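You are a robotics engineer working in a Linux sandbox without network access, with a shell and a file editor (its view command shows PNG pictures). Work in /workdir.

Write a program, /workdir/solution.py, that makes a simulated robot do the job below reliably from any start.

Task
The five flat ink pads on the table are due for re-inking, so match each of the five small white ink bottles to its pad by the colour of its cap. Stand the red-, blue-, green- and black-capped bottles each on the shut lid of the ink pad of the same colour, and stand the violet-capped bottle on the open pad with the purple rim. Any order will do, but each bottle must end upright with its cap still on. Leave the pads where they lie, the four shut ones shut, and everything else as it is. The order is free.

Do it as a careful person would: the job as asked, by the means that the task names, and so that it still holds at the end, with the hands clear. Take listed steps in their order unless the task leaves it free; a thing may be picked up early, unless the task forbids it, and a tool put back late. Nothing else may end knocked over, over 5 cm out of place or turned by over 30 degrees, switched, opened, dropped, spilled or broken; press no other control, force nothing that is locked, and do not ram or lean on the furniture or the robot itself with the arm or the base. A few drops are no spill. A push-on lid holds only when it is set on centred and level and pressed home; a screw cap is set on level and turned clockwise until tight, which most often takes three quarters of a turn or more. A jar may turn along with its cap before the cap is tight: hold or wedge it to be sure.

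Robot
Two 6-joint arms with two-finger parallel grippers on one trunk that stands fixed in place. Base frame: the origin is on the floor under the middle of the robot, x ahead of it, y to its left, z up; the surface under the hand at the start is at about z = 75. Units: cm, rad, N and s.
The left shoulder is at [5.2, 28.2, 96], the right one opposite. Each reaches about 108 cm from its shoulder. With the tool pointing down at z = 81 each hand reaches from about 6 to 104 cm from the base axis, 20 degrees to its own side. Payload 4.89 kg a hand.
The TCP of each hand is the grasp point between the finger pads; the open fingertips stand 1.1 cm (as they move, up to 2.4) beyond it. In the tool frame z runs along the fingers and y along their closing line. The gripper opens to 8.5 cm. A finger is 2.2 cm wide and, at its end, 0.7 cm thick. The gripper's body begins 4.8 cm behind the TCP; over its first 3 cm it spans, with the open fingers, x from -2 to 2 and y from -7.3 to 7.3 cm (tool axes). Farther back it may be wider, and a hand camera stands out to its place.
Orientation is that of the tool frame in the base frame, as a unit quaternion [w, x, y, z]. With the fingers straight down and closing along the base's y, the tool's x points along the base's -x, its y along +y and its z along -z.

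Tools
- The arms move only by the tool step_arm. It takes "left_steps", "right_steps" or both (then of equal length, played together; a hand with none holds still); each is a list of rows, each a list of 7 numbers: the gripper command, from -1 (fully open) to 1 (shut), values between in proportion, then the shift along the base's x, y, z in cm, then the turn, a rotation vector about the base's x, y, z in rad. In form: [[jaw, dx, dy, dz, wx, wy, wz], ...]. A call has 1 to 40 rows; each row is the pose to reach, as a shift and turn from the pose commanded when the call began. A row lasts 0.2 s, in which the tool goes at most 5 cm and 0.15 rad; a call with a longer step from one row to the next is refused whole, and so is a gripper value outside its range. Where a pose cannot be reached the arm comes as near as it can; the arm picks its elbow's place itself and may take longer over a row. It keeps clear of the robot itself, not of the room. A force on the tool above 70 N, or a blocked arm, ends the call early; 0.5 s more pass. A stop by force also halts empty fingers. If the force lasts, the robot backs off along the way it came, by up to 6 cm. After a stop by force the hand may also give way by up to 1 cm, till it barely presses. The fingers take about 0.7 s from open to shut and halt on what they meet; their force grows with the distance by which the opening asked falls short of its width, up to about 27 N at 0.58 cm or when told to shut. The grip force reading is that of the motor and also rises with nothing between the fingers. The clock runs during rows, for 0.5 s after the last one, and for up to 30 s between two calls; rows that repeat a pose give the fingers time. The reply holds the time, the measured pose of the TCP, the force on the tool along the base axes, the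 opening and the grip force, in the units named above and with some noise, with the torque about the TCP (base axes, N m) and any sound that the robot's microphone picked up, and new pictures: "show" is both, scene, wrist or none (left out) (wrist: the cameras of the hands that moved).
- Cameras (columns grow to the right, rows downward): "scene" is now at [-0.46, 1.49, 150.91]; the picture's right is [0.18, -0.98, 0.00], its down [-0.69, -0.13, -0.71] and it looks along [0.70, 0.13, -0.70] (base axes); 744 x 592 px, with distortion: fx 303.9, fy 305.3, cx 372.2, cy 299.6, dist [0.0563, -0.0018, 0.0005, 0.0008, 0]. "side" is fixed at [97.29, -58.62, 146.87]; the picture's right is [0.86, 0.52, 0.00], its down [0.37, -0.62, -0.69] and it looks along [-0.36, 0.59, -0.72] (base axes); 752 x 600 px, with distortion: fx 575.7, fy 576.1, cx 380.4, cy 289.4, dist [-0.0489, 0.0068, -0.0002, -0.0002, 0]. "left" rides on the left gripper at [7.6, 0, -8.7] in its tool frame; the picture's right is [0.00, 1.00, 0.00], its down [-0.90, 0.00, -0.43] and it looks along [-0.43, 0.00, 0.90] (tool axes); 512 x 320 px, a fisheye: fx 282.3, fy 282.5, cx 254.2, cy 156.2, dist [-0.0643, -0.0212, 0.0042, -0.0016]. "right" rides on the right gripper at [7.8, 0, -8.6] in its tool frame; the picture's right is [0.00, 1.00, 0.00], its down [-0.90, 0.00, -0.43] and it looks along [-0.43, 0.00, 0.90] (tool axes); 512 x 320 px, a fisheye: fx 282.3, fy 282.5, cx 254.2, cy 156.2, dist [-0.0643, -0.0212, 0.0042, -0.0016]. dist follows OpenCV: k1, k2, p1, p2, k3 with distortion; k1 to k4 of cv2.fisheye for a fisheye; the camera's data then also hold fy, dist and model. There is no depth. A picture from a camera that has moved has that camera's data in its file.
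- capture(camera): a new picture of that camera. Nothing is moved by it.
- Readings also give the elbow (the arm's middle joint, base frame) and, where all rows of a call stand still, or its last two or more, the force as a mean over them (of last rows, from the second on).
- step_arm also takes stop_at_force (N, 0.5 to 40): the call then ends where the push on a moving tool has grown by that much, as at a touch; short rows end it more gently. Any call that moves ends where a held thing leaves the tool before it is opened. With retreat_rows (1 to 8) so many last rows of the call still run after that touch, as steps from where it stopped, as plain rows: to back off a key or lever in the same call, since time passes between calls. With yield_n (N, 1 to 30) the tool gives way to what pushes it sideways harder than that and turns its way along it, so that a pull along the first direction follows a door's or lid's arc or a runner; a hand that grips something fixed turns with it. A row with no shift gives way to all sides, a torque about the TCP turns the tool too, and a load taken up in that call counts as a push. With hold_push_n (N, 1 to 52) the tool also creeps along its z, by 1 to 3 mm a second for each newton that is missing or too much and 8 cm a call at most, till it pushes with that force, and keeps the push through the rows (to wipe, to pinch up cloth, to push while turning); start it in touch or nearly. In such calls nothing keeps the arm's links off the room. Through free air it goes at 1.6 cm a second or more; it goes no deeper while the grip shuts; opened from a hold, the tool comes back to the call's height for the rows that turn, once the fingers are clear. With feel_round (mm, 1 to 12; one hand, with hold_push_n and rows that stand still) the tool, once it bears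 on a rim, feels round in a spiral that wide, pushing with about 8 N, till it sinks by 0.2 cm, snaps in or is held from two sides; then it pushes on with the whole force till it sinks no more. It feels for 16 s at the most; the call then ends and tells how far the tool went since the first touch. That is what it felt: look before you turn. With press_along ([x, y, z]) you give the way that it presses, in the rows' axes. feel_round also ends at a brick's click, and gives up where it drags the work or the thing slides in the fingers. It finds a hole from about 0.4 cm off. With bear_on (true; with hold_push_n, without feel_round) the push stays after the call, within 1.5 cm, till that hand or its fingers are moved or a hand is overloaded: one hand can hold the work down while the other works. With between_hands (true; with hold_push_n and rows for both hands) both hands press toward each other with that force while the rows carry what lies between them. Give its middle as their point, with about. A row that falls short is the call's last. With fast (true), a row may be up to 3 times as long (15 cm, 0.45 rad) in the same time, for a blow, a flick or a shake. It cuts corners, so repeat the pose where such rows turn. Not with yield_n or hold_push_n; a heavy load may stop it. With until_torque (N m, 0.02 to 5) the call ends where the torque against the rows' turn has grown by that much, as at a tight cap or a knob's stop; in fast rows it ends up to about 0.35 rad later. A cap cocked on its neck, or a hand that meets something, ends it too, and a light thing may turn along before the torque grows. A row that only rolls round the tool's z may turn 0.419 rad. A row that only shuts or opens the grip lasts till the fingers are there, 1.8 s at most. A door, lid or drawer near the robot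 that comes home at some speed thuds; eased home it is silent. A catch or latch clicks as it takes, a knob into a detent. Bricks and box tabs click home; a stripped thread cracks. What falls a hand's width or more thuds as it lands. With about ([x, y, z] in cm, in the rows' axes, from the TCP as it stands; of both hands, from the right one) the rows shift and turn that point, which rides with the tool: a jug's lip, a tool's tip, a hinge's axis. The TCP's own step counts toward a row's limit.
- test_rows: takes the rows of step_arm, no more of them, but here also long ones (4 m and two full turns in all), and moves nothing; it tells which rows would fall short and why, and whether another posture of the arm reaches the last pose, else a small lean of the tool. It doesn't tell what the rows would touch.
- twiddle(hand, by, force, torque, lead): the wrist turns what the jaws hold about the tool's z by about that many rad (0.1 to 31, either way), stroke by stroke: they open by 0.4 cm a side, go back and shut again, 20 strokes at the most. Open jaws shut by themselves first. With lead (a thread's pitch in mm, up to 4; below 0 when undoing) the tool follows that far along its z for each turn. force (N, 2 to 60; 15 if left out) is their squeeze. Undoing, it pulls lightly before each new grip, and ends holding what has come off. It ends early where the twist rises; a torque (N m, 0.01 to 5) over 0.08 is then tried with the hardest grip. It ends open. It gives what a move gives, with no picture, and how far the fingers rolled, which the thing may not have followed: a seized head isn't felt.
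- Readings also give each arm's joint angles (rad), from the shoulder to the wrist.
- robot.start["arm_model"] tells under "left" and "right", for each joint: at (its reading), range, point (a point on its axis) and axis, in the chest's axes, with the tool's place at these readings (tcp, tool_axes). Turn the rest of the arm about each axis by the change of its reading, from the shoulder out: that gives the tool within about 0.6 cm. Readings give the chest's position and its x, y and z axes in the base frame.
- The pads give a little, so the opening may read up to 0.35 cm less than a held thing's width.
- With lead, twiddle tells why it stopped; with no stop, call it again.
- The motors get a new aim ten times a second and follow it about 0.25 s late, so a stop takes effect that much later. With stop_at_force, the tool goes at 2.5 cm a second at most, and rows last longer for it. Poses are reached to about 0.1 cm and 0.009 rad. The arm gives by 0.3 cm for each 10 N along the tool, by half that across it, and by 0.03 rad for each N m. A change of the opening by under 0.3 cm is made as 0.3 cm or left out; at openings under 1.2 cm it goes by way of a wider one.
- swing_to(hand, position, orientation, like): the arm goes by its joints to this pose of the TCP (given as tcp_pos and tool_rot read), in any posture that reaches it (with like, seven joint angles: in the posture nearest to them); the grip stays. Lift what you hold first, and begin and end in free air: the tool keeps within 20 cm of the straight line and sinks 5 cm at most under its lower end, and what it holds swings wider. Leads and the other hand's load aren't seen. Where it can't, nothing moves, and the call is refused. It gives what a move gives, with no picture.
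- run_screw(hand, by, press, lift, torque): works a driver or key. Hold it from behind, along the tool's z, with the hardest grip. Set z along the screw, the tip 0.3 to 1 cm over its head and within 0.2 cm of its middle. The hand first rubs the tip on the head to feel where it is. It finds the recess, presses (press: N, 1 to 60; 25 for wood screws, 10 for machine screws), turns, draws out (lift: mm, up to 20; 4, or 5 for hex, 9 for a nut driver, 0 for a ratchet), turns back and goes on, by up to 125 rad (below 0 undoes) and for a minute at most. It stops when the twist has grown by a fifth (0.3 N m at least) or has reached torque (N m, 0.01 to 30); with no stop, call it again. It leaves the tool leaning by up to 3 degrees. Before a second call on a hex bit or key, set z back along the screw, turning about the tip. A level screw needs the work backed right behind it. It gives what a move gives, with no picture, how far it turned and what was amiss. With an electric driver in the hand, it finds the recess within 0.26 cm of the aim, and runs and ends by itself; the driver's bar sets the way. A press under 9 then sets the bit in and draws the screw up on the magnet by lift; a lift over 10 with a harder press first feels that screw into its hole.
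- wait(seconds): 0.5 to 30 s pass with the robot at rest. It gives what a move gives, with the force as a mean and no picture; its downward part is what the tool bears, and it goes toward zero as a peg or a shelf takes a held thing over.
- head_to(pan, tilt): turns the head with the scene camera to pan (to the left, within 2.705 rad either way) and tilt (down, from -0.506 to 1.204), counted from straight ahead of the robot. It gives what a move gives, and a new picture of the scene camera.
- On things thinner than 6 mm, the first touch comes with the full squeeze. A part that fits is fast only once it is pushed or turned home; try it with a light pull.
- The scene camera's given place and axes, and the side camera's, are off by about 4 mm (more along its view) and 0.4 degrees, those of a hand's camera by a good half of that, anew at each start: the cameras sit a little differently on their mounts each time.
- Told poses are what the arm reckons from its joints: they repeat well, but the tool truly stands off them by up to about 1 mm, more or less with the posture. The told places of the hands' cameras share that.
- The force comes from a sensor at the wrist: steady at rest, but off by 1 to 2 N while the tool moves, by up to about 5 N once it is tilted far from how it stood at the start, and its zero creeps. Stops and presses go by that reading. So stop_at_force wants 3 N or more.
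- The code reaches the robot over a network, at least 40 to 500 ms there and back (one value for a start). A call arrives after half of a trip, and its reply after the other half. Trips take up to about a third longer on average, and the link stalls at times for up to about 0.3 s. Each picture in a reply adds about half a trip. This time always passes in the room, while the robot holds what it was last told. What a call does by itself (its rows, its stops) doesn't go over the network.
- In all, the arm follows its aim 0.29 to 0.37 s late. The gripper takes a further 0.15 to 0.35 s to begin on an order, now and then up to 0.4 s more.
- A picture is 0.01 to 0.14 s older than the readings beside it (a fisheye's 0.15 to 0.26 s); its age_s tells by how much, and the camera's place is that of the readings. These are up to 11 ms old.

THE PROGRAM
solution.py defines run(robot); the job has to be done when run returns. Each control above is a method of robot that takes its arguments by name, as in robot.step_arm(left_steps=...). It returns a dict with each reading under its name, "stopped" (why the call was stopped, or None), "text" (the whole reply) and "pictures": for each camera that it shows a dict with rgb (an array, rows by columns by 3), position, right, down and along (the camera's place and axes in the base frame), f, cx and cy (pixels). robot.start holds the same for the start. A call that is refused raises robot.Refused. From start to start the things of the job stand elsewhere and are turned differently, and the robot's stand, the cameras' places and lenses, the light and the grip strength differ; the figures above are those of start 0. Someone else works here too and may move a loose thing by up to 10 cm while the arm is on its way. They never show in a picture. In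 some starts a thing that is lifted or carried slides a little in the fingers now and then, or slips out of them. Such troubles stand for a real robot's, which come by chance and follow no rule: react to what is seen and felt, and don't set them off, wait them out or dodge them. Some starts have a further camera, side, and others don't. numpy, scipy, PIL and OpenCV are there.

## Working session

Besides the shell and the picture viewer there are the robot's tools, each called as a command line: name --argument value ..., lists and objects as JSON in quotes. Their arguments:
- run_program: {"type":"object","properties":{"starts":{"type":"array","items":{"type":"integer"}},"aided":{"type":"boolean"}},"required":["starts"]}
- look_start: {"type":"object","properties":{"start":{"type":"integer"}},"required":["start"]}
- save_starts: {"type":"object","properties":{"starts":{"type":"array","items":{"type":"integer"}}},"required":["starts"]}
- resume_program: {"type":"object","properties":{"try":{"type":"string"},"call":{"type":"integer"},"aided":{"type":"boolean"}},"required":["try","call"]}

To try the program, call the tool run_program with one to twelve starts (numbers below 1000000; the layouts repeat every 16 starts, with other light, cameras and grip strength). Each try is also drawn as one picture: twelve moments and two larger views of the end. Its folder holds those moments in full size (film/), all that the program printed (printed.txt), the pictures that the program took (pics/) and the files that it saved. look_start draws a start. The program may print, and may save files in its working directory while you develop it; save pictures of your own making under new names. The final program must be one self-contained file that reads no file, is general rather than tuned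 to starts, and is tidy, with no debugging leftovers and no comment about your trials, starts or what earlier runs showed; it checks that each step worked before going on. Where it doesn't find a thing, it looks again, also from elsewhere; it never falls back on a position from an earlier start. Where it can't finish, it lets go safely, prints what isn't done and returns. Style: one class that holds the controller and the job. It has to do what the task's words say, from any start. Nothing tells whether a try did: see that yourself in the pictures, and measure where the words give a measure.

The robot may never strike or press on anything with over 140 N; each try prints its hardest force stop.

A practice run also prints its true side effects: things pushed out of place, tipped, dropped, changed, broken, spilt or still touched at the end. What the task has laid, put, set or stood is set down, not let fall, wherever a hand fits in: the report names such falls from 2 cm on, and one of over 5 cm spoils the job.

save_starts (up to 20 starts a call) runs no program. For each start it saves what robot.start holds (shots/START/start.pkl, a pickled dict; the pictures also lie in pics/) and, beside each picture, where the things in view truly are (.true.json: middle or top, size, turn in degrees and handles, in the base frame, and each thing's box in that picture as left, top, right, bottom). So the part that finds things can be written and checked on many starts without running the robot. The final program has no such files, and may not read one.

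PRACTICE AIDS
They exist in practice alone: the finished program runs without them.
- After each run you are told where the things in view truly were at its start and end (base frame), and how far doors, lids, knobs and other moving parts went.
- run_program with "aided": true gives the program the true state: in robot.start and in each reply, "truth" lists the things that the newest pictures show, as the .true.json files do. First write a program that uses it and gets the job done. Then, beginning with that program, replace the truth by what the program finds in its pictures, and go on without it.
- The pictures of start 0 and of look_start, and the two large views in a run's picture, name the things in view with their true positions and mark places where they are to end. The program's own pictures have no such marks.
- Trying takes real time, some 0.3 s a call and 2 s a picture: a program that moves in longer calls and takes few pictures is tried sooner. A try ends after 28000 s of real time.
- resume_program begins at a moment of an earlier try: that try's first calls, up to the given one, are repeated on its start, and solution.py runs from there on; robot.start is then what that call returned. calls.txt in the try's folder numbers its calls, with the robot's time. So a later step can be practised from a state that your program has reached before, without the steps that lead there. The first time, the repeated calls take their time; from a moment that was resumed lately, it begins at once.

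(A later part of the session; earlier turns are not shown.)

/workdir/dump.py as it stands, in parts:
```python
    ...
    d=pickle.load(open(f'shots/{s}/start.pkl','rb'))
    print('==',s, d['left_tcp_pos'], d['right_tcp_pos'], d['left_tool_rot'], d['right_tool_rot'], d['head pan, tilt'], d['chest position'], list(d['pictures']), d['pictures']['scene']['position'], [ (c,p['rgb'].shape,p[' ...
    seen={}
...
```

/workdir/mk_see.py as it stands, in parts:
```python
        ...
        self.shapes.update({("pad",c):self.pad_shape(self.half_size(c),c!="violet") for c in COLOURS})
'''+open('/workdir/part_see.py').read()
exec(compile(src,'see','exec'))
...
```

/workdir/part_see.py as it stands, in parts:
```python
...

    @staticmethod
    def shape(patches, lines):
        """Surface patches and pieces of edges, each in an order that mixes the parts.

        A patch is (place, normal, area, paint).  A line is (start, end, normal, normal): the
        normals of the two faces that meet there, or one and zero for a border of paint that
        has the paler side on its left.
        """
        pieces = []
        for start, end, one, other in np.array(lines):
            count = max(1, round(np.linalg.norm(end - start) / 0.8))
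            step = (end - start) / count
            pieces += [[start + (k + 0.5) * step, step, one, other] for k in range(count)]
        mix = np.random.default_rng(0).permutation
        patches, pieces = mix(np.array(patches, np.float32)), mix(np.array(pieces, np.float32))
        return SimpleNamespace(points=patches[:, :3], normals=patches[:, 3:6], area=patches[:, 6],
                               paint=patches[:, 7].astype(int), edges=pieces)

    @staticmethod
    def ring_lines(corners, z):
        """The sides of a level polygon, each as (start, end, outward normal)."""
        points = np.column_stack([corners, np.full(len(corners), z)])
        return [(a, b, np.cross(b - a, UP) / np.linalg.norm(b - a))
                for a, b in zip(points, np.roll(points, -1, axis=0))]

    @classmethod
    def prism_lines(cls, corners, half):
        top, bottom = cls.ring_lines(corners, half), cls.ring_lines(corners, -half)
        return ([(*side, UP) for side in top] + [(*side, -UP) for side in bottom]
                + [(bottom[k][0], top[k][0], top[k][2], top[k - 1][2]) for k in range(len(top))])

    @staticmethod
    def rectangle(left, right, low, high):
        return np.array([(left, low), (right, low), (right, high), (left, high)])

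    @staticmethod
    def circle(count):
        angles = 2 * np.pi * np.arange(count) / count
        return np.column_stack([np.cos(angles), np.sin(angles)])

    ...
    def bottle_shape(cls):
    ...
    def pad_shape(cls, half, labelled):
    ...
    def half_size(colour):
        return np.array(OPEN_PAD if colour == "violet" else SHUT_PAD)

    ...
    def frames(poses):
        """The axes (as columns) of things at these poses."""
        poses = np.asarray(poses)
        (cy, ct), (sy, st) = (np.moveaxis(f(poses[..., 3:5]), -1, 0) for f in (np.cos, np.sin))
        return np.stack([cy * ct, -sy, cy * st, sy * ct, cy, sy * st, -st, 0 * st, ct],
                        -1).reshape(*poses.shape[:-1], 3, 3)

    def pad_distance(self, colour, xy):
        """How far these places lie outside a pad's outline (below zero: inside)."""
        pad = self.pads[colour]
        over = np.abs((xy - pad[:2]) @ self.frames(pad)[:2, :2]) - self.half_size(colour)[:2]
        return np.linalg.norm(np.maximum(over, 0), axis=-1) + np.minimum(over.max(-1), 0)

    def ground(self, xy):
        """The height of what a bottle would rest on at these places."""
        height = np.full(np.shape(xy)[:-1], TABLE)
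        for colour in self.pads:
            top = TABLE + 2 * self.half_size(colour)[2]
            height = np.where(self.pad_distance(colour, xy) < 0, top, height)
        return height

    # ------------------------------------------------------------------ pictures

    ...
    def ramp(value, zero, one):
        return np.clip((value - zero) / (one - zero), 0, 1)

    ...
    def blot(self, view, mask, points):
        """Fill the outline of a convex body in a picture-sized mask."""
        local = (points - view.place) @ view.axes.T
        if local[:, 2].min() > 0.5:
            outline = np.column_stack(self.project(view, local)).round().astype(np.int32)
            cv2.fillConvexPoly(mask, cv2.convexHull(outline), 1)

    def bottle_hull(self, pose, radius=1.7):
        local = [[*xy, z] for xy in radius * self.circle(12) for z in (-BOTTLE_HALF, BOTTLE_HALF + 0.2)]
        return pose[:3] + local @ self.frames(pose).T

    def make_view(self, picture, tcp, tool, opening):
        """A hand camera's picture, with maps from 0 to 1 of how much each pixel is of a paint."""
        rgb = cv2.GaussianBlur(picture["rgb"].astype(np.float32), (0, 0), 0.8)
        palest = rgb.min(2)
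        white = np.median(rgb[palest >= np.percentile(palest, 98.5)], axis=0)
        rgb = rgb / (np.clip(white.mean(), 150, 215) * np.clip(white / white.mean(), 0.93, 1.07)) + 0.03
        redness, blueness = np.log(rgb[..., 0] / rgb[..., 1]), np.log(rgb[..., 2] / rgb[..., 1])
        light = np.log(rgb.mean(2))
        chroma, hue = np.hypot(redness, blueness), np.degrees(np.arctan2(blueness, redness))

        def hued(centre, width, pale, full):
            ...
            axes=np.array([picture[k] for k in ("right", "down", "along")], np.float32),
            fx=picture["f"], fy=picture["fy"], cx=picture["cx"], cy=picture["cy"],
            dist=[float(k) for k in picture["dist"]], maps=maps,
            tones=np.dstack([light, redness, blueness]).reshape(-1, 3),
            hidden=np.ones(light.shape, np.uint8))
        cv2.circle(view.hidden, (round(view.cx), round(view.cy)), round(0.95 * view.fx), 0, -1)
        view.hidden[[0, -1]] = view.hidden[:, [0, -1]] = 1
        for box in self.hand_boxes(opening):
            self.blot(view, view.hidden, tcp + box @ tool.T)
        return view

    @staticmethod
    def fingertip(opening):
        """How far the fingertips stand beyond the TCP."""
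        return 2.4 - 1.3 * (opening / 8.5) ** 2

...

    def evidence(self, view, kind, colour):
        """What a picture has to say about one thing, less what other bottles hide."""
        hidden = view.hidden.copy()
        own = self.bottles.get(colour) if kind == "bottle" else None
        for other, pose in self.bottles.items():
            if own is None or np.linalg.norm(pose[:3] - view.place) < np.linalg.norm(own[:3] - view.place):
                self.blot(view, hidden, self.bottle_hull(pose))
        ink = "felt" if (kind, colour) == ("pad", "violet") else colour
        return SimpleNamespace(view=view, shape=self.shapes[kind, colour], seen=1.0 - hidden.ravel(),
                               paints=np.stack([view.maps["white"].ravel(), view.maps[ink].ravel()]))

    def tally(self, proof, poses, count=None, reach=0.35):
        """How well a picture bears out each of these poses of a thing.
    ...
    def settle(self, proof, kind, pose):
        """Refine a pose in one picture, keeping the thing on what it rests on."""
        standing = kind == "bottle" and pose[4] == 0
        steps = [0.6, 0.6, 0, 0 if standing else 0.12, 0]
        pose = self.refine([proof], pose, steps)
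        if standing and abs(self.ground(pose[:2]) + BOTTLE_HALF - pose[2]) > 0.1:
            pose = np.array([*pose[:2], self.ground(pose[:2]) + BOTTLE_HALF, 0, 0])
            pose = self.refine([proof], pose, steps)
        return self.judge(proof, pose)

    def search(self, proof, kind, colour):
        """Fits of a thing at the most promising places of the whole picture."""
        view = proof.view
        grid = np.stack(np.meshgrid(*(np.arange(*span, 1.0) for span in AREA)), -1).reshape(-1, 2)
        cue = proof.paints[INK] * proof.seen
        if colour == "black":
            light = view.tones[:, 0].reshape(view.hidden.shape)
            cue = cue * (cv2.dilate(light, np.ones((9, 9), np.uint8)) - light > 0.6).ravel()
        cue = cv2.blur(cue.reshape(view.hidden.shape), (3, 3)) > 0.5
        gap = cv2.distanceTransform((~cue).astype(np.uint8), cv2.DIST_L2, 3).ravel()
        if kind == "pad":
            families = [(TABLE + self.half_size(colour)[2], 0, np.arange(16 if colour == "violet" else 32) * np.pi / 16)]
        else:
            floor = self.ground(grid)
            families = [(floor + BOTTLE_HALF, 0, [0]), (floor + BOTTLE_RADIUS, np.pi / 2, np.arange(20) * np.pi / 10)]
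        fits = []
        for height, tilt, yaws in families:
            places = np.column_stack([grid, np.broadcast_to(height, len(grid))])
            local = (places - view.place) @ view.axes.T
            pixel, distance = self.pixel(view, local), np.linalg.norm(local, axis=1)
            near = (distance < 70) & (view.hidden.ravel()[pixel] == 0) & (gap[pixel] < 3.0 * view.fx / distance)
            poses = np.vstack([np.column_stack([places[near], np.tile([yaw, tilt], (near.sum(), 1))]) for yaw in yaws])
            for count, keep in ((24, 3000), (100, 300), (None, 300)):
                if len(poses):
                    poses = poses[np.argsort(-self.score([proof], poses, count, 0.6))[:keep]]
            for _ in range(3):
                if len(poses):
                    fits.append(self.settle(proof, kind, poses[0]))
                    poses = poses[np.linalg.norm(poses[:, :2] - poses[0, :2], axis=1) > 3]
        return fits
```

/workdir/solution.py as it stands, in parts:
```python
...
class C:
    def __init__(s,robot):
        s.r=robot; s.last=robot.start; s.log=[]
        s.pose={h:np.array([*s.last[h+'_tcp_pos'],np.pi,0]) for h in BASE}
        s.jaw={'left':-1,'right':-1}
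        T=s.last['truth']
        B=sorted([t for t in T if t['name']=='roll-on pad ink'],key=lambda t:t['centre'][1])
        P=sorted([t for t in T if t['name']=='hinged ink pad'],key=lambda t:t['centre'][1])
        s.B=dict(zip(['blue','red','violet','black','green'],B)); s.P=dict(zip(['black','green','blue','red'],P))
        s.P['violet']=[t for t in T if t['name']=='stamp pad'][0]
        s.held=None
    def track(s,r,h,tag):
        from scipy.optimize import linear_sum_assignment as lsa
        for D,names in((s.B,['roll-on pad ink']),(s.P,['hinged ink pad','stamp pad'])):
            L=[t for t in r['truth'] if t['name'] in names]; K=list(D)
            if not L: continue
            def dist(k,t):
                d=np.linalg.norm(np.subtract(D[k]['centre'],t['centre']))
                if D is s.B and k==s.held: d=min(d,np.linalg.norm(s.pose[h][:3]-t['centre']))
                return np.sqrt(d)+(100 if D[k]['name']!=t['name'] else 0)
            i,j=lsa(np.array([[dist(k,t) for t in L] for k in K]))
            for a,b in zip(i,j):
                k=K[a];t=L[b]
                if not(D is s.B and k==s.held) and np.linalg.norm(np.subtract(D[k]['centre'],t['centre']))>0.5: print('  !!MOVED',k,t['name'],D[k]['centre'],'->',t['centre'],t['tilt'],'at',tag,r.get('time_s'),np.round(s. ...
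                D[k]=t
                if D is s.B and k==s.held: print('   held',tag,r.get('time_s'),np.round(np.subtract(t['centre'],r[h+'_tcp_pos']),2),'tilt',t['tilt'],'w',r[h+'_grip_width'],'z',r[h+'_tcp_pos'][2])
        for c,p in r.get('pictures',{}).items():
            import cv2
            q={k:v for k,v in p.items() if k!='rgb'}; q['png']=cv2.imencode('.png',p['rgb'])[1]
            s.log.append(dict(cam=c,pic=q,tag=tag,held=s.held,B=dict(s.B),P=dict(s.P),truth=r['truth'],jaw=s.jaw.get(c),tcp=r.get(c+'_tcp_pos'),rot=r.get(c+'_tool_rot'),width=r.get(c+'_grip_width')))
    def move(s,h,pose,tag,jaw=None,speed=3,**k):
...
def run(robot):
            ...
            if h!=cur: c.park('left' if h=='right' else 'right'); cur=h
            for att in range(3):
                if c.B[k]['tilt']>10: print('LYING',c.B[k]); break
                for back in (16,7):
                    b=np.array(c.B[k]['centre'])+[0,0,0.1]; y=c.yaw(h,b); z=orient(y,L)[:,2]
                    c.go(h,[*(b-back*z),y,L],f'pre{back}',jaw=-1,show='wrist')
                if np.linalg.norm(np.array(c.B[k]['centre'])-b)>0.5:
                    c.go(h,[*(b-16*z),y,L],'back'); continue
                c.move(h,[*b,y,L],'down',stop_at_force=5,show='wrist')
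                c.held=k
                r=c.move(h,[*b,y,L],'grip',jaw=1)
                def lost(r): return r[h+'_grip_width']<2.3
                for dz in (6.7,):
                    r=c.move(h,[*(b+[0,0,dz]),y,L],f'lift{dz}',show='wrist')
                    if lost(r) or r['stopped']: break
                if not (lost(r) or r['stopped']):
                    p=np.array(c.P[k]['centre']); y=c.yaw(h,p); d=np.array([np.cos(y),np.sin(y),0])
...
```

View /workdir/v/a.png

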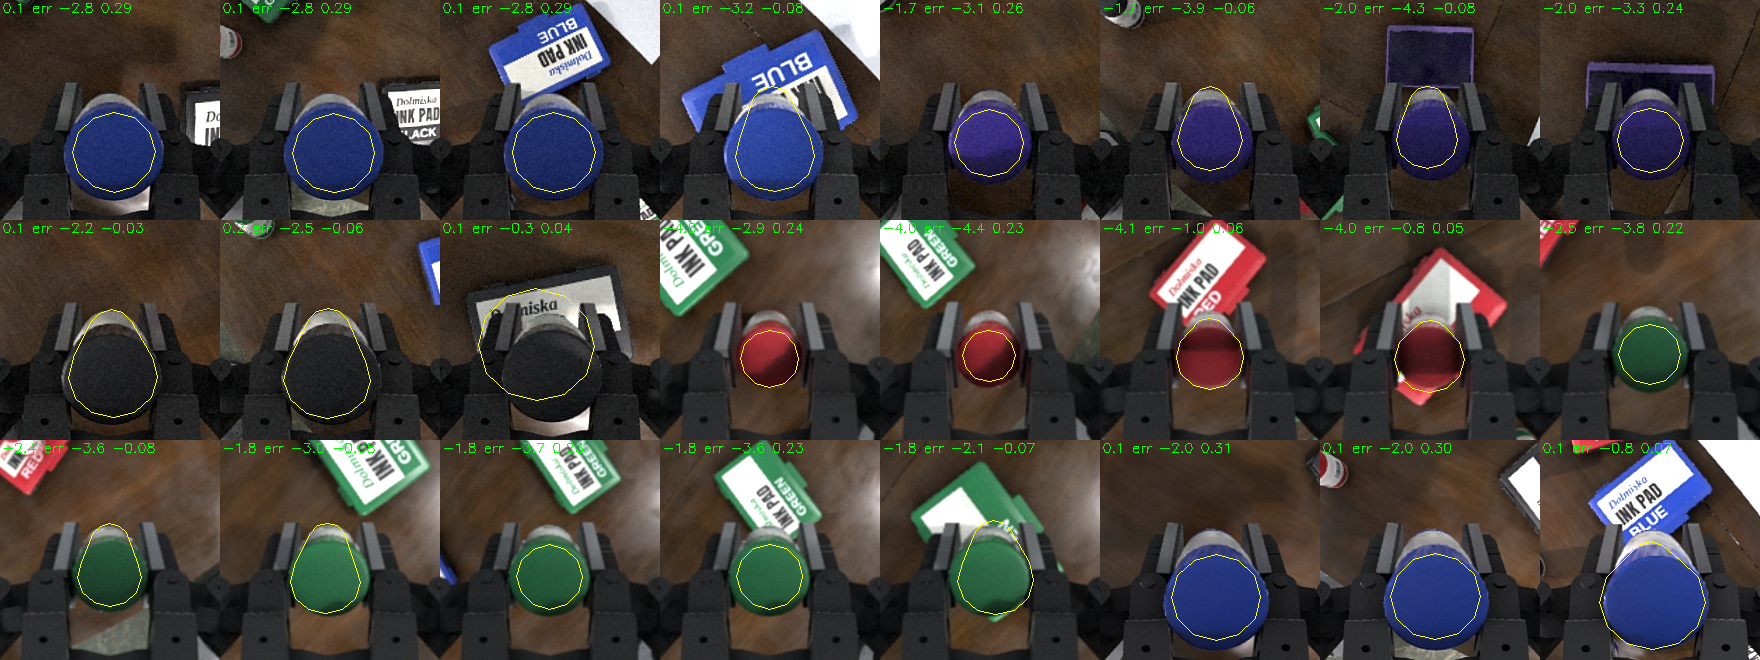

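```bash
cd /workdir && cat > part_head.py <<'E'
"""Stand each of five ink bottles on the ink pad that has the colour of its cap.

Things are found in the hand cameras' pictures by fitting their paint and their edges.
A thing's pose is [x, y, z, yaw, tilt] of its middle.  A hand's pose is
[x, y, z, turn, lean]: the fingers always close along a level line, `turn` is the angle
between the camera's side of the hand and the direction away from the arm's base, and
`lean` tips the fingers toward the camera's side.  Units: cm, rad, N.
"""
from itertools import product
from types import SimpleNamespace

import cv2
import numpy as np
from scipy.sparse.csgraph import dijkstra
from scipy.spatial.transform import Rotation

COLOURS = ("violet", "blue", "black", "green", "red")
THINGS = tuple(product(("pad", "bottle"), COLOURS))
HUES = {"red": 6.0, "violet": 77.0, "blue": 117.0, "green": -152.0}
WHITE, INK, BORDER, OUTLINE = range(4)
UP = np.array([0.0, 0.0, 1.0])

# The table, and the things on it about their middles.
TABLE = 75.0
AREA = ((36.0, 116.0), (-62.0, 62.0))
BOTTLE_RADIUS, CAP_RADIUS, BOTTLE_HALF = 1.5, 1.38, 4.4
BOTTLE_BANDS = ((-4.4, -2.7, INK), (-2.7, 1.95, WHITE), (1.95, 4.4, INK))
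SHUT_PAD, OPEN_PAD = (5.2, 3.4, 0.85), (4.3, 3.0, 0.65)
LABEL = (-4.45, 4.45, -1.0, 2.75)

# How well a picture must match to confirm a thing where it is expected, and to find it anew.
CONFIRM = {"pad": 0.70, "bottle": 0.77}
DISCOVER = {"pad": 0.77, "bottle": 0.84}
MAX_BLUR = 100.0

# The arms.
SIDES = {"right": 1, "left": -1}
WRIST_LENGTH, FULL_OPENING, NARROW_OPENING = 24.2, 8.5, 5.2
TURN, LEAN = 0.2, 0.5
TURNS = TURN + np.arange(12) * 0.5
HOVER = np.array([-4.0, 0.0, -11.0])
FREE_HEIGHT, CARRY_HEIGHT = TABLE + 15.0, TABLE + 11.0
ATTEMPTS = 8
E
python - <<'E'
s=open('/workdir/part_see.py').read()
s=s.replace('''        return SimpleNamespace(points=patches[:, :3], normals=patches[:, 3:6], area=patches[:, 6],
                               paint=patches[:, 7].astype(int), edges=pieces)''','''        paint = patches[:, 7].astype(int)
        return SimpleNamespace(points=patches[:, :3], normals=patches[:, 3:6], area=patches[:, 6],
                               paint=paint, edges=pieces,
                               cues=[INK, OUTLINE] + ([WHITE, BORDER] if WHITE in paint else []))''')
a=s.index("    # ------------------------------------------------------------------ pictures")
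s=s[:a]+'''    def rested(self, pose):
        """A bottle's pose with the height and the tilt that the table and the pads give it."""
        if pose[4] == 0:
            return np.array([*pose[:2], self.ground(pose[:2]) + BOTTLE_HALF, 0, 0])
        along, slopes = np.linspace(-1, 1, 21) * (BOTTLE_HALF - 0.6), np.linspace(-0.4, 0.4, 33)
        floor = self.ground(pose[:2] + along[:, None] * [np.cos(pose[3]), np.sin(pose[3])])
        heights = (floor - slopes[:, None] * along).max(1)
        return np.array([*pose[:2], heights.min() + BOTTLE_RADIUS, pose[3],
                         np.pi / 2 - np.arctan(slopes[heights.argmin()])])

'''+s[a:]
s=s.replace('''    def make_view(self, picture, tcp, tool, opening):
        """A hand camera's picture, with maps from 0 to 1 of how much each pixel is of a paint."""
''','''    def make_view(self, picture, tcp, tool, opening):
        """A hand camera's picture, with maps from 0 to 1 of how much each pixel is of a paint."""
''')
s=s.replace('''            self.blot(view, view.hidden, tcp + box @ tool.T)
        return view
''','''            self.blot(view, view.hidden, tcp + box @ tool.T)
        if self.hold:
            held = tcp + self.hold.hull @ tool.T
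            self.blot(view, view.hidden, np.vstack([held, held - BOTTLE_HALF * UP]))
        return view
''')
a=s.index("    @staticmethod\n    def fingertip"); b=s.index("    def evidence(")
s=s[:a]+s[b:]
a=s.index("    @staticmethod\n    def blend"); b=s.index("    def search(")
s=s[:a]+'''    @staticmethod
    def blend(shape, match, amount):
        """One figure from a shape's cues; a cue of which little shows counts as a fair match."""
        return ((match + 0.3) / (amount + 0.4))[..., shape.cues].prod(-1) ** (1 / len(shape.cues))

    def score(self, proof, poses, count=None, reach=0.35):
        """One figure for each pose; what isn't in view counts as a middling match."""
        whole, seen, match = self.tally(proof, poses, count, reach)
        return self.blend(proof.shape, match + 0.6 * (whole - seen), whole)

    def judge(self, proof, pose):
        """How well a pose matches, how much of it is in view, and how coarsely it is seen."""
        whole, seen, match = self.tally(proof, [pose])[:, 0]
        share, sight = seen[:BORDER].sum() / (whole[:BORDER].sum() + 1e-6), proof.view.place - pose[:3]
        end_on = WHITE in proof.shape.cues and seen[WHITE] < 1.5 and np.linalg.norm(sight) > 15
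        blur = sight @ sight / (max(sight[2], 1.0) * share) if share > 0.2 and not end_on else np.inf
        return SimpleNamespace(pose=pose, match=self.blend(proof.shape, match, seen), seen=share, blur=blur)

    def refine(self, proof, pose, turn):
        """Climb to the best pose nearby, at the same height and tilt."""
        moves = np.array(list(product((0, -0.6, 0.6), (0, -0.6, 0.6), (0,),
                                      (0, -0.12, 0.12) if turn else (0,), (0,))))
        for scale, reach in ((1.0, 0.6), (0.5, 0.4), (0.25, 0.35), (0.12, 0.35)):
            for _ in range(5):
                best = self.score(proof, pose + scale * moves, reach=reach).argmax()
                if best == 0:
                    break
                pose = pose + scale * moves[best]
        return pose

    def settle(self, proof, kind, pose):
        """The best fit near a pose, with the thing resting on what is under it."""
        turn = kind == "pad" or pose[4] != 0
        pose = self.refine(proof, pose, turn)
        if kind == "bottle" and not np.allclose(self.rested(pose)[[2, 4]], pose[[2, 4]], atol=0.05):
            pose = self.refine(proof, self.rested(pose), turn)
        return self.judge(proof, pose)

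'''+s[b:]
s=s.replace("self.score([proof], poses, count, 0.6)","self.score(proof, poses, count, 0.6)")
s=s.replace('''            families = [(TABLE + self.half_size(colour)[2], 0, np.arange(16 if colour == "violet" else 32) * np.pi / 16)]''','''            yaws = np.arange(16 if colour == "violet" else 32) * np.pi / 16
            families = [(TABLE + self.half_size(colour)[2], 0, yaws)]''')
s=s.replace('''            families = [(floor + BOTTLE_HALF, 0, [0]), (floor + BOTTLE_RADIUS, np.pi / 2, np.arange(20) * np.pi / 10)]''','''            families = [(floor + BOTTLE_HALF, 0, [0]),
                        (floor + BOTTLE_RADIUS, np.pi / 2, np.arange(20) * np.pi / 10)]''')
s=s.replace('''            poses = np.vstack([np.column_stack([places[near], np.tile([yaw, tilt], (near.sum(), 1))]) for yaw in yaws])''','''            poses = np.vstack([np.hstack([places[near], np.tile([yaw, tilt], (near.sum(), 1))])
                               for yaw in yaws])''')
s+='''
    # ------------------------------------------------------------------ keeping track

    def observe(self, hand, picture):
        """Bring what is known of all things up to date with a new picture."""
        pose = self.where(hand)
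        view = self.make_view(picture, pose[:3], self.tool(hand, pose), self.readings[hand + "_grip_width"])
        for thing in THINGS:
            if not self.hold or thing != ("bottle", self.hold.colour):
                self.track(view, thing)

    def track(self, view, thing):
        """Confirm a thing where it was, or else put it in doubt and search the picture for it."""
        kind, colour = thing
        proof, old, fits = self.evidence(view, kind, colour), self.poses[kind].get(colour), []
        if old is not None and self.judge(proof, old).blur < MAX_BLUR:
            fit, blur = self.settle(proof, kind, old), self.sure.get(thing, MAX_BLUR)
            drift = np.linalg.norm(fit.pose[:2] - old[:2])
            if fit.match > CONFIRM[kind] and drift < 0.6 + 0.01 * (min(fit.blur, MAX_BLUR) + blur):
                if fit.blur < 1.3 * blur:
                    self.adopt(thing, fit)
                return
            self.sure.pop(thing, None)
            fits.append(fit)
        if thing not in self.sure:
            fits = [fit for fit in fits + self.search(proof, kind, colour)
                    if fit.match > DISCOVER[kind] - self.leniency and fit.seen > 0.7 and fit.blur < MAX_BLUR]
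            if fits:
                self.adopt(thing, max(fits, key=lambda fit: fit.match))

    def adopt(self, thing, fit):
        kind, colour = thing
        self.poses[kind][colour], self.sure[thing] = fit.pose, fit.blur
        self.landmarks.setdefault(thing, fit.pose[:2])

    def lookouts(self, thing):
        """Places for a hand from which to look: round a thing's last place, then all over."""
        last = self.poses[thing[0]].get(thing[1])
        places = [] if last is None else [last[:2] + offset for offset in ((-6, 12), (-6, -12), (-14, 0))]
        places = [(*xy, height) for xy, height in zip(places, (23, 23, 31))]
        if last is not None and last[1] > 0:
            places[:2] = places[1::-1]
        places += [(x, y, height) for x, height in ((64, 35), (50, 30), (82, 30)) for y in (18, -18)]
        places += [(x, y, 27) for x in (52, 70) for y in (36, 0, -36)]
        return [np.array([x, np.clip(y, -38, 44), TABLE + height, TURN, LEAN]) for x, y, height in places]

    def find(self, thing, looks=None):
        """Look from one place after another till there is no doubt where a thing is."""
        for count, pose in enumerate(self.lookouts(thing)[:looks]):
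            if thing in self.sure:
                break
            self.leniency = min(0.01 * max(count - 2, 0), 0.06)
            hand = min(SIDES, key=lambda h: self.stretch(h, pose) - 16 * (h == self.hand))
            while self.stretch(hand, pose) > 78:
                pose[:2] += 0.02 * (self.bases[hand][:2] - pose[:2])
            self.travel(hand, pose, look=True)
        self.leniency = 0.0
        return thing in self.sure
'''
open('/workdir/part_see.py','w').write(s)
E
cat > part_job.py <<'E'


class Job:
    """Finds the bottles and the pads, moves the arms and does the job."""

    def __init__(self, robot):
        self.robot, self.readings = robot, robot.start
        chest, model = np.array(robot.start["chest position"]), robot.start["arm_model"]
        self.bases = {hand: chest + model[hand]["point"][0] for hand in SIDES}
        self.shapes = {(kind, colour): self.bottle_shape() if kind == "bottle" else
                       self.pad_shape(self.half_size(colour), labelled=colour != "violet")
                       for kind, colour in THINGS}
        self.clouds = {opening: self.hand_cloud(opening) for opening in (FULL_OPENING, NARROW_OPENING)}
        self.pads, self.bottles = {}, {}
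        self.poses = {"pad": self.pads, "bottle": self.bottles}
        self.sure = {}       # the things that aren't in doubt, each with the blur it was seen with
        self.landmarks = {}  # where each thing was first seen: the table lies between these places
        self.leniency = 0.0
        self.openings = dict.fromkeys(SIDES, FULL_OPENING)
        self.hand = None     # the hand at work; the other one is parked
        self.hold = None     # the grasp on the bottle that is in that hand

    # ------------------------------------------------------------------ the job

    def run(self):
        attempts = dict.fromkeys(COLOURS, 0)
        self.attempt(self.survey)
        while True:
            if all(self.placed(colour) or attempts[colour] == ATTEMPTS for colour in COLOURS):
                self.sure.clear()
                self.attempt(self.survey)
            todo = [colour for colour in COLOURS if not self.placed(colour) and attempts[colour] < ATTEMPTS]
            if not todo:
                break
            colour = min(todo, key=lambda c: (attempts[c] // 4, self.in_the_way(c)))
            attempts[colour] += 1
            self.attempt(self.shift, colour)
        self.attempt(self.use, None)
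        undone = [colour for colour in COLOURS if not self.placed(colour)]
        print(f"Not on its pad: the bottle for {', '.join(undone)}." if undone else
              "All five bottles stand on their pads.")

    def attempt(self, step, *arguments):
        """Do a step; if it fails, get the hand empty and into free air."""
        for action in (lambda: step(*arguments), self.put_aside, self.let_go):
            try:
                return action()
            except (RuntimeError, self.robot.Refused) as trouble:
                print(f"Setback: {trouble}")

    @staticmethod
    def require(condition, trouble):
        if not condition:
            raise RuntimeError(trouble)

    def placed(self, colour):
        if ("pad", colour) not in self.sure or ("bottle", colour) not in self.sure:
            return False
        bottle = self.bottles[colour]
        return bottle[4] == 0 and self.pad_distance(colour, bottle[:2]) < -BOTTLE_RADIUS - 0.3

    def in_the_way(self, colour):
        """Whether another bottle has to be taken from this pad first."""
        return colour in self.pads and any(self.pad_distance(colour, bottle[:2]) < BOTTLE_RADIUS
                                           for other, bottle in self.bottles.items() if other != colour)

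    def survey(self):
        for thing in THINGS:
            self.find(thing)

    def shift(self, colour):
        """Take a bottle to its pad, or to a place from which it can be taken there."""
        for kind in self.poses:
            self.require(self.find((kind, colour)), f"the {colour} {kind} isn't to be seen")
        if self.placed(colour):
            return
        for other in self.bottles:
            self.find(("bottle", other), looks=3)
        grasp, put = self.line_up(colour)
        self.pick(grasp)
        self.deliver(put)

    def line_up(self, colour):
        """Hover before a bottle, planning anew till a close picture agrees with the plan."""
        hover = None
        for _ in range(6):
            self.require(("bottle", colour) in self.sure, f"the {colour} bottle isn't where it was")
            grasp, put = self.plan(colour)
            last, hover = hover, self.hover(grasp.hand, grasp.pose)
            if last is not None and grasp.hand == self.hand and self.alike(last, hover):
                return grasp, put
            self.travel(grasp.hand, hover, look=True, opening=grasp.opening)
        raise RuntimeError(f"the {colour} bottle doesn't keep still")

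    @staticmethod
    def alike(one, other):
        return np.linalg.norm(one[:3] - other[:3]) < 2.5 and np.abs(one[3:] - other[3:]).max() < 0.2

    def pick(self, grasp):
        """Feel down round a bottle, centre on it by a picture, and grip it."""
        colour, thing = grasp.colour, ("bottle", grasp.colour)
        planned = self.bottles[colour]
        self.openings[self.hand] = grasp.opening
        touched = self.move([self.hover(self.hand, grasp.pose), grasp.pose], 1.0, touch=5, look=True)
        if touched or thing not in self.sure:
            self.sure.pop(thing, None)
            raise RuntimeError(f"the fingers didn't get round the {colour} bottle")
        seen = self.bottles[colour]
        shift = seen[:3] - planned[:3]
        self.require(np.linalg.norm(shift) < 2 and abs(seen[4] - planned[4]) < 0.3,
                     f"the {colour} bottle has moved")
        if np.linalg.norm(shift[:2]) > 0.3:
            self.move([grasp.pose + [*shift[:2], 0, 0, 0]], 0.5, touch=5)
        del self.sure[thing]
        self.require(2.4 < self.grip(0.0) < 3.4, f"the grip on the {colour} bottle failed")
        self.hold = grasp
        del self.bottles[colour]

    def deliver(self, put):
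        """Carry the held bottle to its goal, set it down and look at how it stands."""
        hold = self.hold
        for _ in range(4):
            if self.carry(put) and self.lower(put):
                break
        else:
            raise RuntimeError(f"the {hold.colour} bottle can't be set down where it belongs")
        self.release(put)
        self.move([self.hover(self.hand, self.where(self.hand))], 2.0, look=True)

    def carry(self, put):
        """Take the held bottle over its goal; False if the goal is no longer there."""
        pad = ("pad", self.hold.colour)
        self.lift(put.height)
        if put.spot is None and pad not in self.sure:
            self.look_for_pad(put)
        for short in (8.0, 0.0, 0.0):
            start, goal = self.where(self.hand), self.put_pose(self.hold, put)
            if np.linalg.norm(goal[:2] - start[:2]) < 0.4 and self.alike(start, [*start[:3], *goal[3:]]):
                break
            path = [pose for pose in self.steps(self.hand, self.route(start, goal), 2.5)
                    if np.linalg.norm(pose[:2] - goal[:2]) >= short]
            if path:
                self.move(path, 2.6, look=put.spot is None)
                self.lift(put.height)
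            if put.spot is None and pad not in self.sure:
                return False
        return True

    def lift(self, height):
        """Bring the held bottle to its carrying height, or higher if it has slid down to its cap."""
        for _ in range(2):
            pose, width = self.where(self.hand), self.readings[self.hand + "_grip_width"]
            wanted = height + (2.0 if width < 2 * CAP_RADIUS + 0.05 else 0.0)
            if abs(pose[2] - wanted) > 0.5:
                self.move([[*pose[:2], wanted, *pose[3:]]], 2.5)

    def look_for_pad(self, put):
        """Look round for a pad that has been moved, with its bottle in the hand."""
        colour = self.hold.colour
        x, y = self.pads[colour][:2]
        for back, aside in ((9, 0), (16, 0), (2, 8), (2, -8)):
            start, pose = self.where(self.hand), self.put_pose(self.hold, put)
            pose[:2] = x - back, y + aside
            while self.stretch(self.hand, pose) > 78:
                pose[:2] += 0.02 * (self.bases[self.hand][:2] - pose[:2])
            self.lift(max(start[2], FREE_HEIGHT + 6))
            self.move([[*pose[:2], self.where(self.hand)[2], *pose[3:]]], 2.5, look=True)
            if ("pad", colour) in self.sure:
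                return
        raise RuntimeError(f"the {colour} pad isn't to be seen")

    def lower(self, put):
        """Feel down till the held bottle rests; False if it doesn't come to rest on its goal."""
        goal, last = self.put_pose(self.hold, put), np.inf
        for _ in range(4):
            touched = self.move([goal - [0, 0, 1.2, 0, 0]], 0.25, touch=3, look=put.spot is None)
            height = self.where(self.hand)[2]
            if put.spot is None and (not touched or ("pad", self.hold.colour) not in self.sure
                                     or np.linalg.norm(self.put_pose(self.hold, put)[:2] - goal[:2]) > 1.0):
                return False
            if height < goal[2] + 0.7 or height > last - 0.5:
                return True
            last = height
        return False

    def release(self, put):
        hold, pose = self.hold, self.where(self.hand)
        tool = self.tool(self.hand, pose)
        axis = tool @ hold.axis
        self.hold = None
        self.bottles[hold.colour] = self.rested(np.array(
            [*(pose[:3] + tool @ hold.offset), np.arctan2(axis[1], axis[0]), 0 if put.standing else np.pi / 2]))
        self.grip(NARROW_OPENING)

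    def put_aside(self):
        """Set a held bottle down on a free spot, and take the hand up."""
        if self.hold:
            self.deliver(self.choose([self.hold], aside=True)[1])
        self.let_go()

    def let_go(self):
        """Set a held bottle down right here, open the fingers and take the hand up."""
        if self.hand:
            pose = self.where(self.hand)
            if self.hold:
                self.move([[*pose[:2], TABLE + 2, *pose[3:]]], 0.25, touch=3)
                self.release(SimpleNamespace(standing=True))
            elif self.openings[self.hand] < NARROW_OPENING:
                self.grip(NARROW_OPENING)
            self.move([self.raised(self.where(self.hand))])

    # ------------------------------------------------------------------ planning

    def plan(self, colour):
        return self.choose(self.grasps(colour))

    def choose(self, grasps, aside=False):
        """The grasp and the way to put down that are easiest, and that the arm says it can reach."""
        strains, plans, spots = {}, [], self.free_spots(grasps[0].colour)

        def strain(grasp, pose, opening):
            key = (grasp.hand, opening, *np.round(pose, 1))
            if key not in strains:
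                strains[key] = self.strain(grasp.hand, pose, opening, grasp.colour)
            return strains[key]

        for grasp in sorted(grasps, key=lambda grasp: grasp.cost):
            bound = plans[3][0] if len(plans) > 3 else np.inf
            cost = grasp.cost + (0 if aside or grasp.cost >= bound else strain(grasp, grasp.pose, grasp.opening))
            for put in self.puts(grasp, spots) if cost < bound else ():
                if cost + put.cost < bound and not (aside and put.spot is None):
                    total = cost + put.cost + strain(grasp, self.put_pose(grasp, put), NARROW_OPENING)
                    if total < bound:
                        plans = sorted(plans + [(total, grasp, put)], key=lambda plan: plan[0])[:4]
                        bound = plans[3][0] if len(plans) > 3 else np.inf
        for _, grasp, put in plans:
            if self.reaches(grasp, put):
                return grasp, put
        raise RuntimeError(f"there is no way to move the {grasps[0].colour} bottle")

    def grasps(self, colour):
        """All ways to take a bottle, each with a cost for being out of the ordinary."""
        bottle, ways = self.bottles[colour], []
        axis = self.frames(bottle)[:, 2]
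        for hand in SIDES:
            if bottle[4] == 0:
                ways += [(hand, np.array([*bottle[:3] - 0.1 * UP, turn, lean]), 0.0, False, 4 * (lean - LEAN))
                         for turn, lean in product(TURNS, (LEAN, 0.9))]
                continue
            for sense, along, (lean, shallow) in product(
                    (1, -1), (-0.3, -2.0, 1.0), [(0.0, True)] + [(a, False) for a in (0.0, 0.35, 0.6, 0.8)]):
                pinch = bottle[:3] + along * axis
                pose = np.array([*pinch, self.turn(hand, pinch, np.arctan2(*sense * axis[1::-1])), -sense * lean])
                floor = max(self.ground(bottle[:2]), TABLE + 2 * SHUT_PAD[2] - 0.1 if shallow else 0)
                height = floor + 0.3 + self.fingertip(3.0) * np.cos(lean) + 1.1 * np.sin(lean)
                pose[:3] -= self.tool(hand, pose)[:, 2] * max(height - pinch[2], 0) / np.cos(lean)
                if -0.05 < pose[3] < 2 * np.pi - 0.45:
                    ways.append((hand, pose, sense * bottle[4], shallow, 0.4 * abs(along + 0.3) + 3 * shallow))
        grasps = []
        for (hand, pose, pitch, shallow, cost), opening in product(ways, self.clouds):
            tool = self.tool(hand, pose)
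            cost += (0.5 * (hand != self.hand) + 0.2 * abs(pose[3] - self.where(hand)[3]) * (pitch != 0)
                     + 0.4 * pose[3] * (pitch == 0) + 0.2 * (FULL_OPENING - opening) + self.effort(hand, pose))
            grasps.append(SimpleNamespace(
                colour=colour, hand=hand, pose=pose, pitch=pitch, shallow=shallow, opening=opening, cost=cost,
                offset=(bottle[:3] - pose[:3]) @ tool, axis=axis @ tool,
                hull=(self.bottle_hull(bottle) - pose[:3]) @ tool))
        return grasps

    def puts(self, grasp, spots):
        """Ways to put a bottle down: on its pad, standing on a free spot, or lying handier there."""
        puts, upright = [], grasp.pose[4] + grasp.pitch
        for spot, turn in product([None] + spots, TURNS):
            cost = 0.3 * abs(turn - grasp.pose[3]) + (0 if spot is None else 8)
            if abs(upright) < 1.25 and not grasp.shallow:
                puts.append(SimpleNamespace(spot=spot, turn=turn, lean=upright, standing=True,
                                            height=CARRY_HEIGHT + (2.0 if grasp.pitch else 0.0),
                                            cost=cost + 2 * self.ramp(abs(upright), 0.9, 1.25)))
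            if grasp.pitch and spot is not None:
                sense = np.sign(grasp.pitch)
                puts.append(SimpleNamespace(spot=spot, turn=turn, lean=upright - sense * np.pi / 2, standing=False,
                                            height=grasp.pose[2] + 2.4, cost=cost + 3 + 1.5 * sense * np.cos(turn)))
        for put in puts:
            put.cost += self.effort(grasp.hand, self.put_pose(grasp, put))
        return sorted(puts, key=lambda put: put.cost)

    def put_pose(self, grasp, put):
        """The hand's pose with the bottle resting on its goal."""
        xy = self.pads[grasp.colour][:2] if put.spot is None else put.spot
        floor = TABLE + (2 * self.half_size(grasp.colour)[2] if put.spot is None else 0)
        pose = np.array([*xy, floor + (BOTTLE_HALF if put.standing else BOTTLE_RADIUS), put.turn, put.lean])
        pose[:3] -= self.tool(grasp.hand, pose) @ grasp.offset
        return pose

    def hover(self, hand, pose):
        """The pose from which a hand closes in on a bottle, and to which it draws back."""
        return pose + [*self.tool(hand, pose) @ HOVER, 0, 0]

    def stretch(self, hand, pose):
        """How far the wrist is from the arm's base."""
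        return np.linalg.norm(pose[:3] - WRIST_LENGTH * self.tool(hand, pose)[:, 2] - self.bases[hand])

    def effort(self, hand, pose):
        """A cost that grows toward the end of the arm's reach."""
        stretch = self.stretch(hand, pose)
        return 4 * self.ramp(stretch, 60, 88) ** 3 if 32 < stretch < 90 else np.inf

    def strain(self, hand, pose, opening, colour):
        """A cost that grows as the hand, on its way in to a pose, comes near other things."""
        points = pose[:3] + self.clouds[opening] @ self.tool(hand, pose).T
        points = points[points[:, 2] < FREE_HEIGHT]
        gaps = [np.maximum(self.pad_distance(other, points[:, :2]),
                           points[:, 2] - TABLE - 2 * self.half_size(other)[2]).min() for other in self.pads]
        for other, bottle in self.bottles.items():
            if other != colour:
                x, y, z = ((points - bottle[:3]) @ self.frames(bottle)).T
                gaps.append(np.maximum(np.hypot(x, y) - BOTTLE_RADIUS, np.abs(z) - BOTTLE_HALF).min() - 0.8)
        if min(*gaps, points[:, 2].min() - TABLE) < 0.05:
            return np.inf
        return 4 * self.ramp(min(gaps), 2.0, 0.0) ** 2

    def reaches(self, grasp, put):
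        """Ask the arm whether it can follow a plan through."""
        hand, goal = grasp.hand, self.put_pose(grasp, put)
        self.use(hand)
        start, hover = self.where(hand), self.hover(hand, grasp.pose)
        corners = [start] if self.hold else [start, self.raised(start), self.raised(hover), hover, grasp.pose]
        corners += [[*pose[:2], put.height, *pose[3:]] for pose in (corners[-1], goal)] + [goal]
        rows = self.rows(hand, start, self.steps(hand, corners, 40.0, 0.9))
        reply = self.robot.test_rows(**{hand + "_steps": rows})
        return not reply.get(hand + " hand would fall short")

    def table_grid(self):
        """Places that lie between the things, and so on the table."""
        outline = cv2.convexHull(np.array(list(self.landmarks.values()), np.float32))
        return np.array([xy for xy in product(*(np.arange(*span, 3.0) for span in AREA))
                         if cv2.pointPolygonTest(outline, xy, True) > -2.5])

    def free_spots(self, colour):
        """A few places with room for a bottle, near it and toward the middle of the things."""
        grid = self.table_grid()
        here = self.bottles[colour] if colour in self.bottles else self.where(self.hand)
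        room = np.min([self.pad_distance(other, grid) for other in self.pads]
                      + [np.linalg.norm(grid - bottle[:2], axis=1) - 4
                         for other, bottle in self.bottles.items() if other != colour], axis=0)
        cost = (0.1 * np.linalg.norm(grid - here[:2], axis=1) + 0.03 * np.linalg.norm(grid - grid.mean(0), axis=1)
                - np.minimum(room, 6.5))
        spots = []
        for k in np.argsort(cost):
            if len(spots) < 3 and room[k] > 3 and all(np.linalg.norm(grid[k] - spot) > 8 for spot in spots):
                spots.append(grid[k])
        return spots

    def route(self, start, goal):
        """Level legs that keep clear of the other bottles, turning the hand evenly on the way."""
        nodes = np.vstack([start[:2], goal[:2], self.table_grid()])
        legs = nodes[None] - nodes[:, None]
        lengths = np.linalg.norm(legs, axis=2)
        costs = lengths + 1
        for bottle in self.bottles.values():
            toward = (bottle[:2] - nodes)[:, None]
            share = np.clip((toward * legs).sum(2) / np.maximum(lengths ** 2, 1e-9), 0, 1)
            costs += 0.3 * np.maximum(9 - np.linalg.norm(share[..., None] * legs - toward, axis=2), 0) ** 3
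        before, chain = dijkstra(costs, indices=1, return_predecessors=True)[1], [0]
        while chain[-1] != 1:
            chain.append(before[chain[-1]])
        way = np.cumsum([0, *lengths[chain[:-1], chain[1:]] + 1e-6])
        return [[*nodes[k], start[2], *start[3:] + (goal[3:] - start[3:]) * gone / way[-1]]
                for k, gone in zip(chain, way)]

    # ------------------------------------------------------------------ the arms

    def bearing(self, hand, xy):
        return np.arctan2(xy[1] - self.bases[hand][1], xy[0] - self.bases[hand][0])

    def turn(self, hand, xy, yaw):
        """A hand's turn for a yaw, within the range of its last joint."""
        return (SIDES[hand] * (yaw - self.bearing(hand, xy)) + 0.25) % (2 * np.pi) - 0.25

    def tool(self, hand, pose):
        """The tool's axes (as columns) at a hand's pose."""
        return self.frames([0, 0, 0, self.bearing(hand, pose) + SIDES[hand] * pose[3] + np.pi, pose[4] + np.pi])

    def where(self, hand):
        tcp = self.readings[hand + "_tcp_pos"]
        tool = Rotation.from_quat(np.roll(self.readings[hand + "_tool_rot"], -1)).as_matrix()
        return np.array([*tcp, self.turn(hand, tcp, np.arctan2(tool[0, 1], -tool[1, 1])),
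                         np.arctan2(tool[2, 0], -tool[2, 2])])

    @staticmethod
    def raised(pose):
        return np.array([*pose[:2], max(pose[2], FREE_HEIGHT), *pose[3:]])

    @staticmethod
    def fingertip(opening):
        """How far the fingertips stand beyond the TCP."""
        return 2.4 - 1.3 * (opening / FULL_OPENING) ** 2

    def hand_boxes(self, opening):
        """The hand as boxes in the tool's axes, each with the corners of its front and its back."""
        tip, gap = self.fingertip(opening), opening / 2

        def box(*faces):
            return np.array([[(x, y, z) for x, y in product(xs, ys)] for xs, ys, z in faces]).reshape(-1, 3)

        finger = box(((-1.2, 1.2), (gap - 0.1, gap + 0.8), tip + 0.1), ((-1.2, 1.2), (gap - 0.1, gap + 1.6), tip - 3.9))
        links = box(((-2, 2), (gap - 0.2, gap + 3), tip - 3.6), ((-2, 2), (0.5, 7.3), -6))
        palm = box(((-2, 2), (-4, 4), -5), ((-2, 2), (-4, 4), -7))
        body = box(((-2, 2), (-7.3, 7.3), -6), ((-4, 4), (-5, 5), -12))
        wrist = box(((-4, 4), (-4, 4), -12), ((-5.5, 5.5), (-5.5, 5.5), -30))
        camera = box(((5.8, 9.6), (-2, 2), -7.6), ((4, 10.6), (-2, 2), -12.5))
        return [finger, finger * [1, -1, 1], links, links * [1, -1, 1], palm, body, wrist, camera]

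    def hand_cloud(self, opening):
        """Points of the space that a hand sweeps from its hover to a grip."""
        shares = [(1 - t, t) for t in np.linspace(0, 1, 4)]
        weights = np.array([np.einsum("i,j,k", *mix).ravel() for mix in product(shares, repeat=3)])
        opened, shut = (np.vstack([weights @ box for box in self.hand_boxes(width)]) for width in (opening, 3.0))
        return np.vstack([shut] + [opened + share * HOVER for share in np.linspace(0, 1, 5)])

    def steps(self, hand, corners, stride, angle=0.13):
        """Poses along straight legs from corner to corner, at most `stride` and `angle` apart."""
        poses, corners = [], np.array(corners, float)
        for start, end in zip(corners, corners[1:]):
            change = end - start
            swing = abs(change[3]) + abs(self.bearing(hand, end) - self.bearing(hand, start)) * 1.3
            count = int(np.ceil(max(np.linalg.norm(change[:3]) / stride, np.hypot(swing, change[4]) / angle) - 1e-6))
            poses += [start + change * (k + 1) / count for k in range(count)]
        return poses

    def rows(self, hand, start, poses):
        jaw, first = 1 - 2 * self.openings[hand] / FULL_OPENING, self.tool(hand, start)
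        return [[jaw, *(pose[:3] - start[:3]).tolist(),
                 *Rotation.from_matrix(self.tool(hand, pose) @ first.T).as_rotvec().tolist()] for pose in poses]

    def move(self, corners, stride=4.0, touch=None, look=False):
        """Move the working hand through these poses; True if it ends early at a touch."""
        hand = self.hand
        poses = self.steps(hand, [self.where(hand), *corners], stride) or [self.where(hand)]
        while poses:
            count = 38 if np.ptp(np.array(poses)[:38, 3:], axis=0).sum() < 1.0 else 20
            batch, poses = poses[:count], poses[count:]
            options = {"stop_at_force": touch} if touch else {}
            if look and not poses:
                options["show"] = "wrist"
            self.command(self.rows(hand, self.where(hand), batch + batch[-1:]), **options)
            stopped = self.readings["stopped"]
            self.require(touch or not stopped, f"the {hand} arm was stopped: {stopped}")
            if stopped:
                break
            self.require(np.linalg.norm(self.where(hand)[:3] - batch[-1][:3]) < 1.0, f"the {hand} arm fell short")
        if look:
            pictures = self.readings.get("pictures") or self.robot.capture(camera=hand)["pictures"]
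            self.observe(hand, pictures[hand])
        return bool(stopped)

    def command(self, rows, **options):
        """Play rows with the working hand, and check that a held bottle is still there."""
        self.readings = self.robot.step_arm(**{self.hand + "_steps": rows}, **options)
        if self.hold and self.readings[self.hand + "_grip_width"] < 2.0:
            colour, self.hold = self.hold.colour, None
            self.bottles[colour] = self.rested(np.array([*self.where(self.hand)[:3], 0, 0]))
            raise RuntimeError(f"the {colour} bottle slipped from the fingers")

    def grip(self, opening):
        """Set the fingers' opening, and give the width that they come to."""
        self.openings[self.hand] = opening
        pose = self.where(self.hand)
        self.command(self.rows(self.hand, pose, [pose, pose]))
        return self.readings[self.hand + "_grip_width"]

    def use(self, hand):
        """Make this the working hand, with any other parked beside the robot."""
        for other in SIDES:
            park = np.array([38.0, -55.0 * SIDES[other], TABLE + 33, 0.7, 0.0])
            if other != hand and not self.alike(self.where(other), park):
                self.hand, self.openings[other] = other, FULL_OPENING
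                self.move([self.raised(self.where(other))])
                self.move([park])
        self.hand = hand

    def travel(self, hand, pose, look=False, opening=FULL_OPENING):
        """Take an empty hand to a pose, by way of the free air above the bottles."""
        self.use(hand)
        self.openings[hand] = opening
        self.move([self.raised(self.where(hand)), self.raised(pose), pose], look=look)

E
cat > part_tail.py <<'E'


def run(robot):
    Job(robot).run()
E
cat > harness.py <<'E'


# ---- dev harness
import pickle, time, builtins, traceback
_f = open('out.txt', 'w')
def note(*a): builtins.print(*a, file=_f, flush=True)
def print(*a): note('>>', *a); builtins.print(*a)
np.set_printoptions(precision=2, suppress=True, linewidth=200)
class Dev(Job):
    def __init__(s, robot):
        super().__init__(robot); s.log = []
    def command(s, rows, **o):
        try: super().command(rows, **o)
        finally:
            r = s.readings
            note('  cmd t%.1f' % r['time_s'], s.hand, len(rows), s.where(s.hand), 'w', r[s.hand+'_grip_width'], o.get('stop_at_force', ''), r['stopped'] or '', 'HEARD' if 'heard' in r['text'] else '')
    def observe(s, hand, pic):
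        q = {k: v for k, v in pic.items() if k != 'rgb'}; q['png'] = cv2.imencode('.png', pic['rgb'])[1]
        e = dict(hand=hand, pic=q, readings={k: v for k, v in s.readings.items() if k not in ('pictures', 'arm_model')}, hold=s.hold, before=(dict(s.pads), dict(s.bottles), dict(s.sure)), caller=[f.name for f in traceback.extract_stack()[-6:-2]])
        t = time.process_time(); super().observe(hand, pic); t = time.process_time() - t
        e['after'] = (dict(s.pads), dict(s.bottles), dict(s.sure)); s.log.append(e)
        b, a = e['before'], e['after']; out = []
        for k, c in THINGS:
            i = int(k == 'bottle')
            if (k, c) in b[2] and (k, c) not in a[2]: out.append(f'DOUBT {k} {c}')
            elif (k, c) in a[2] and c not in b[i]: out.append(f'new {k[0]}.{c} {a[i][c][[0,1,4]]}')
            elif (k, c) in a[2] and np.linalg.norm(a[i][c][:2] - b[i][c][:2]) > 1.5: out.append(f'MOVED {k} {c} {b[i][c]}->{a[i][c]}')
        note(' pic', len(s.log) - 1, e['caller'][-1], '%.1fs' % t, len(s.sure), '; '.join(out))
    def choose(s, *a, **k):
        t = time.process_time(); g, p = super().choose(*a, **k)
        note(' plan %.1fs' % (time.process_time() - t), g.colour, g.hand, g.pose, 'open', g.opening, 'shallow' * g.shallow, '->', p.spot, 'turn %.2f lean %.2f' % (p.turn, p.lean), 'standing' if p.standing else 'LYING', 'cost %.1f %.1f' % (g.cost, p.cost))
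        return g, p
    def reaches(s, g, p):
        r = super().reaches(g, p)
        if not r: note('  UNREACHED', g.hand, g.pose, s.put_pose(g, p), '%.1f %.1f' % (s.stretch(g.hand, g.pose), s.stretch(g.hand, s.put_pose(g, p))))
        return r
def run(robot):
    j = globals().get('Scenario', Dev)(robot)
    try: j.run()
    finally:
        note('time', j.readings['time_s']); pickle.dump(j.log, open('log.pkl', 'wb'))
E
cat > build.sh <<'E'
#!/bin/bash
cd /workdir
cat part_head.py part_job.py part_see.py > body.py
if [ "$1" = final ]; then cat body.py part_tail.py > solution.py; else cat body.py harness.py "$@" > solution.py; fi
python -m py_compile solution.py && wc -l solution.py
E
chmod +x build.sh; cat > exp1.py <<'E'
def run(robot):
    j=Dev(robot); j.use('right'); j.travel('right',np.array([64,-18,100,0.2,0.5]))
    s=j.where('right')
    for name,c in (('ok',[[70,-10,80,0.2,0.5]]),('roll',[[64,-18,100,5.7,0.5]]),('overroll',[[64,-18,100,6.6,0.5]]),('neg',[[64,-18,100,-0.5,0.5]]),('far',[[115,-10,80,0.2,0.5]]),('far then ok',[[115,-10,80,0.2,0.5],[70,-10,80,0.2,0.5]])):
        rows=j.rows('right',s,j.steps('right',[s,*c],40,0.9))
        try:
            r=robot.test_rows(right_steps=rows); note(name,len(rows),{k:v for k,v in r.items()})
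        except robot.Refused as e: note(name,'refused',e)
    r=robot.capture(camera='right'); note({k:(list(v) if k=='pictures' else v) for k,v in r.items()})
    j.grip(5.2); note({k:v for k,v in j.readings.items() if k in('pictures','stopped')})
E
./build.sh exp1.py
```

```text
945 solution.py
```

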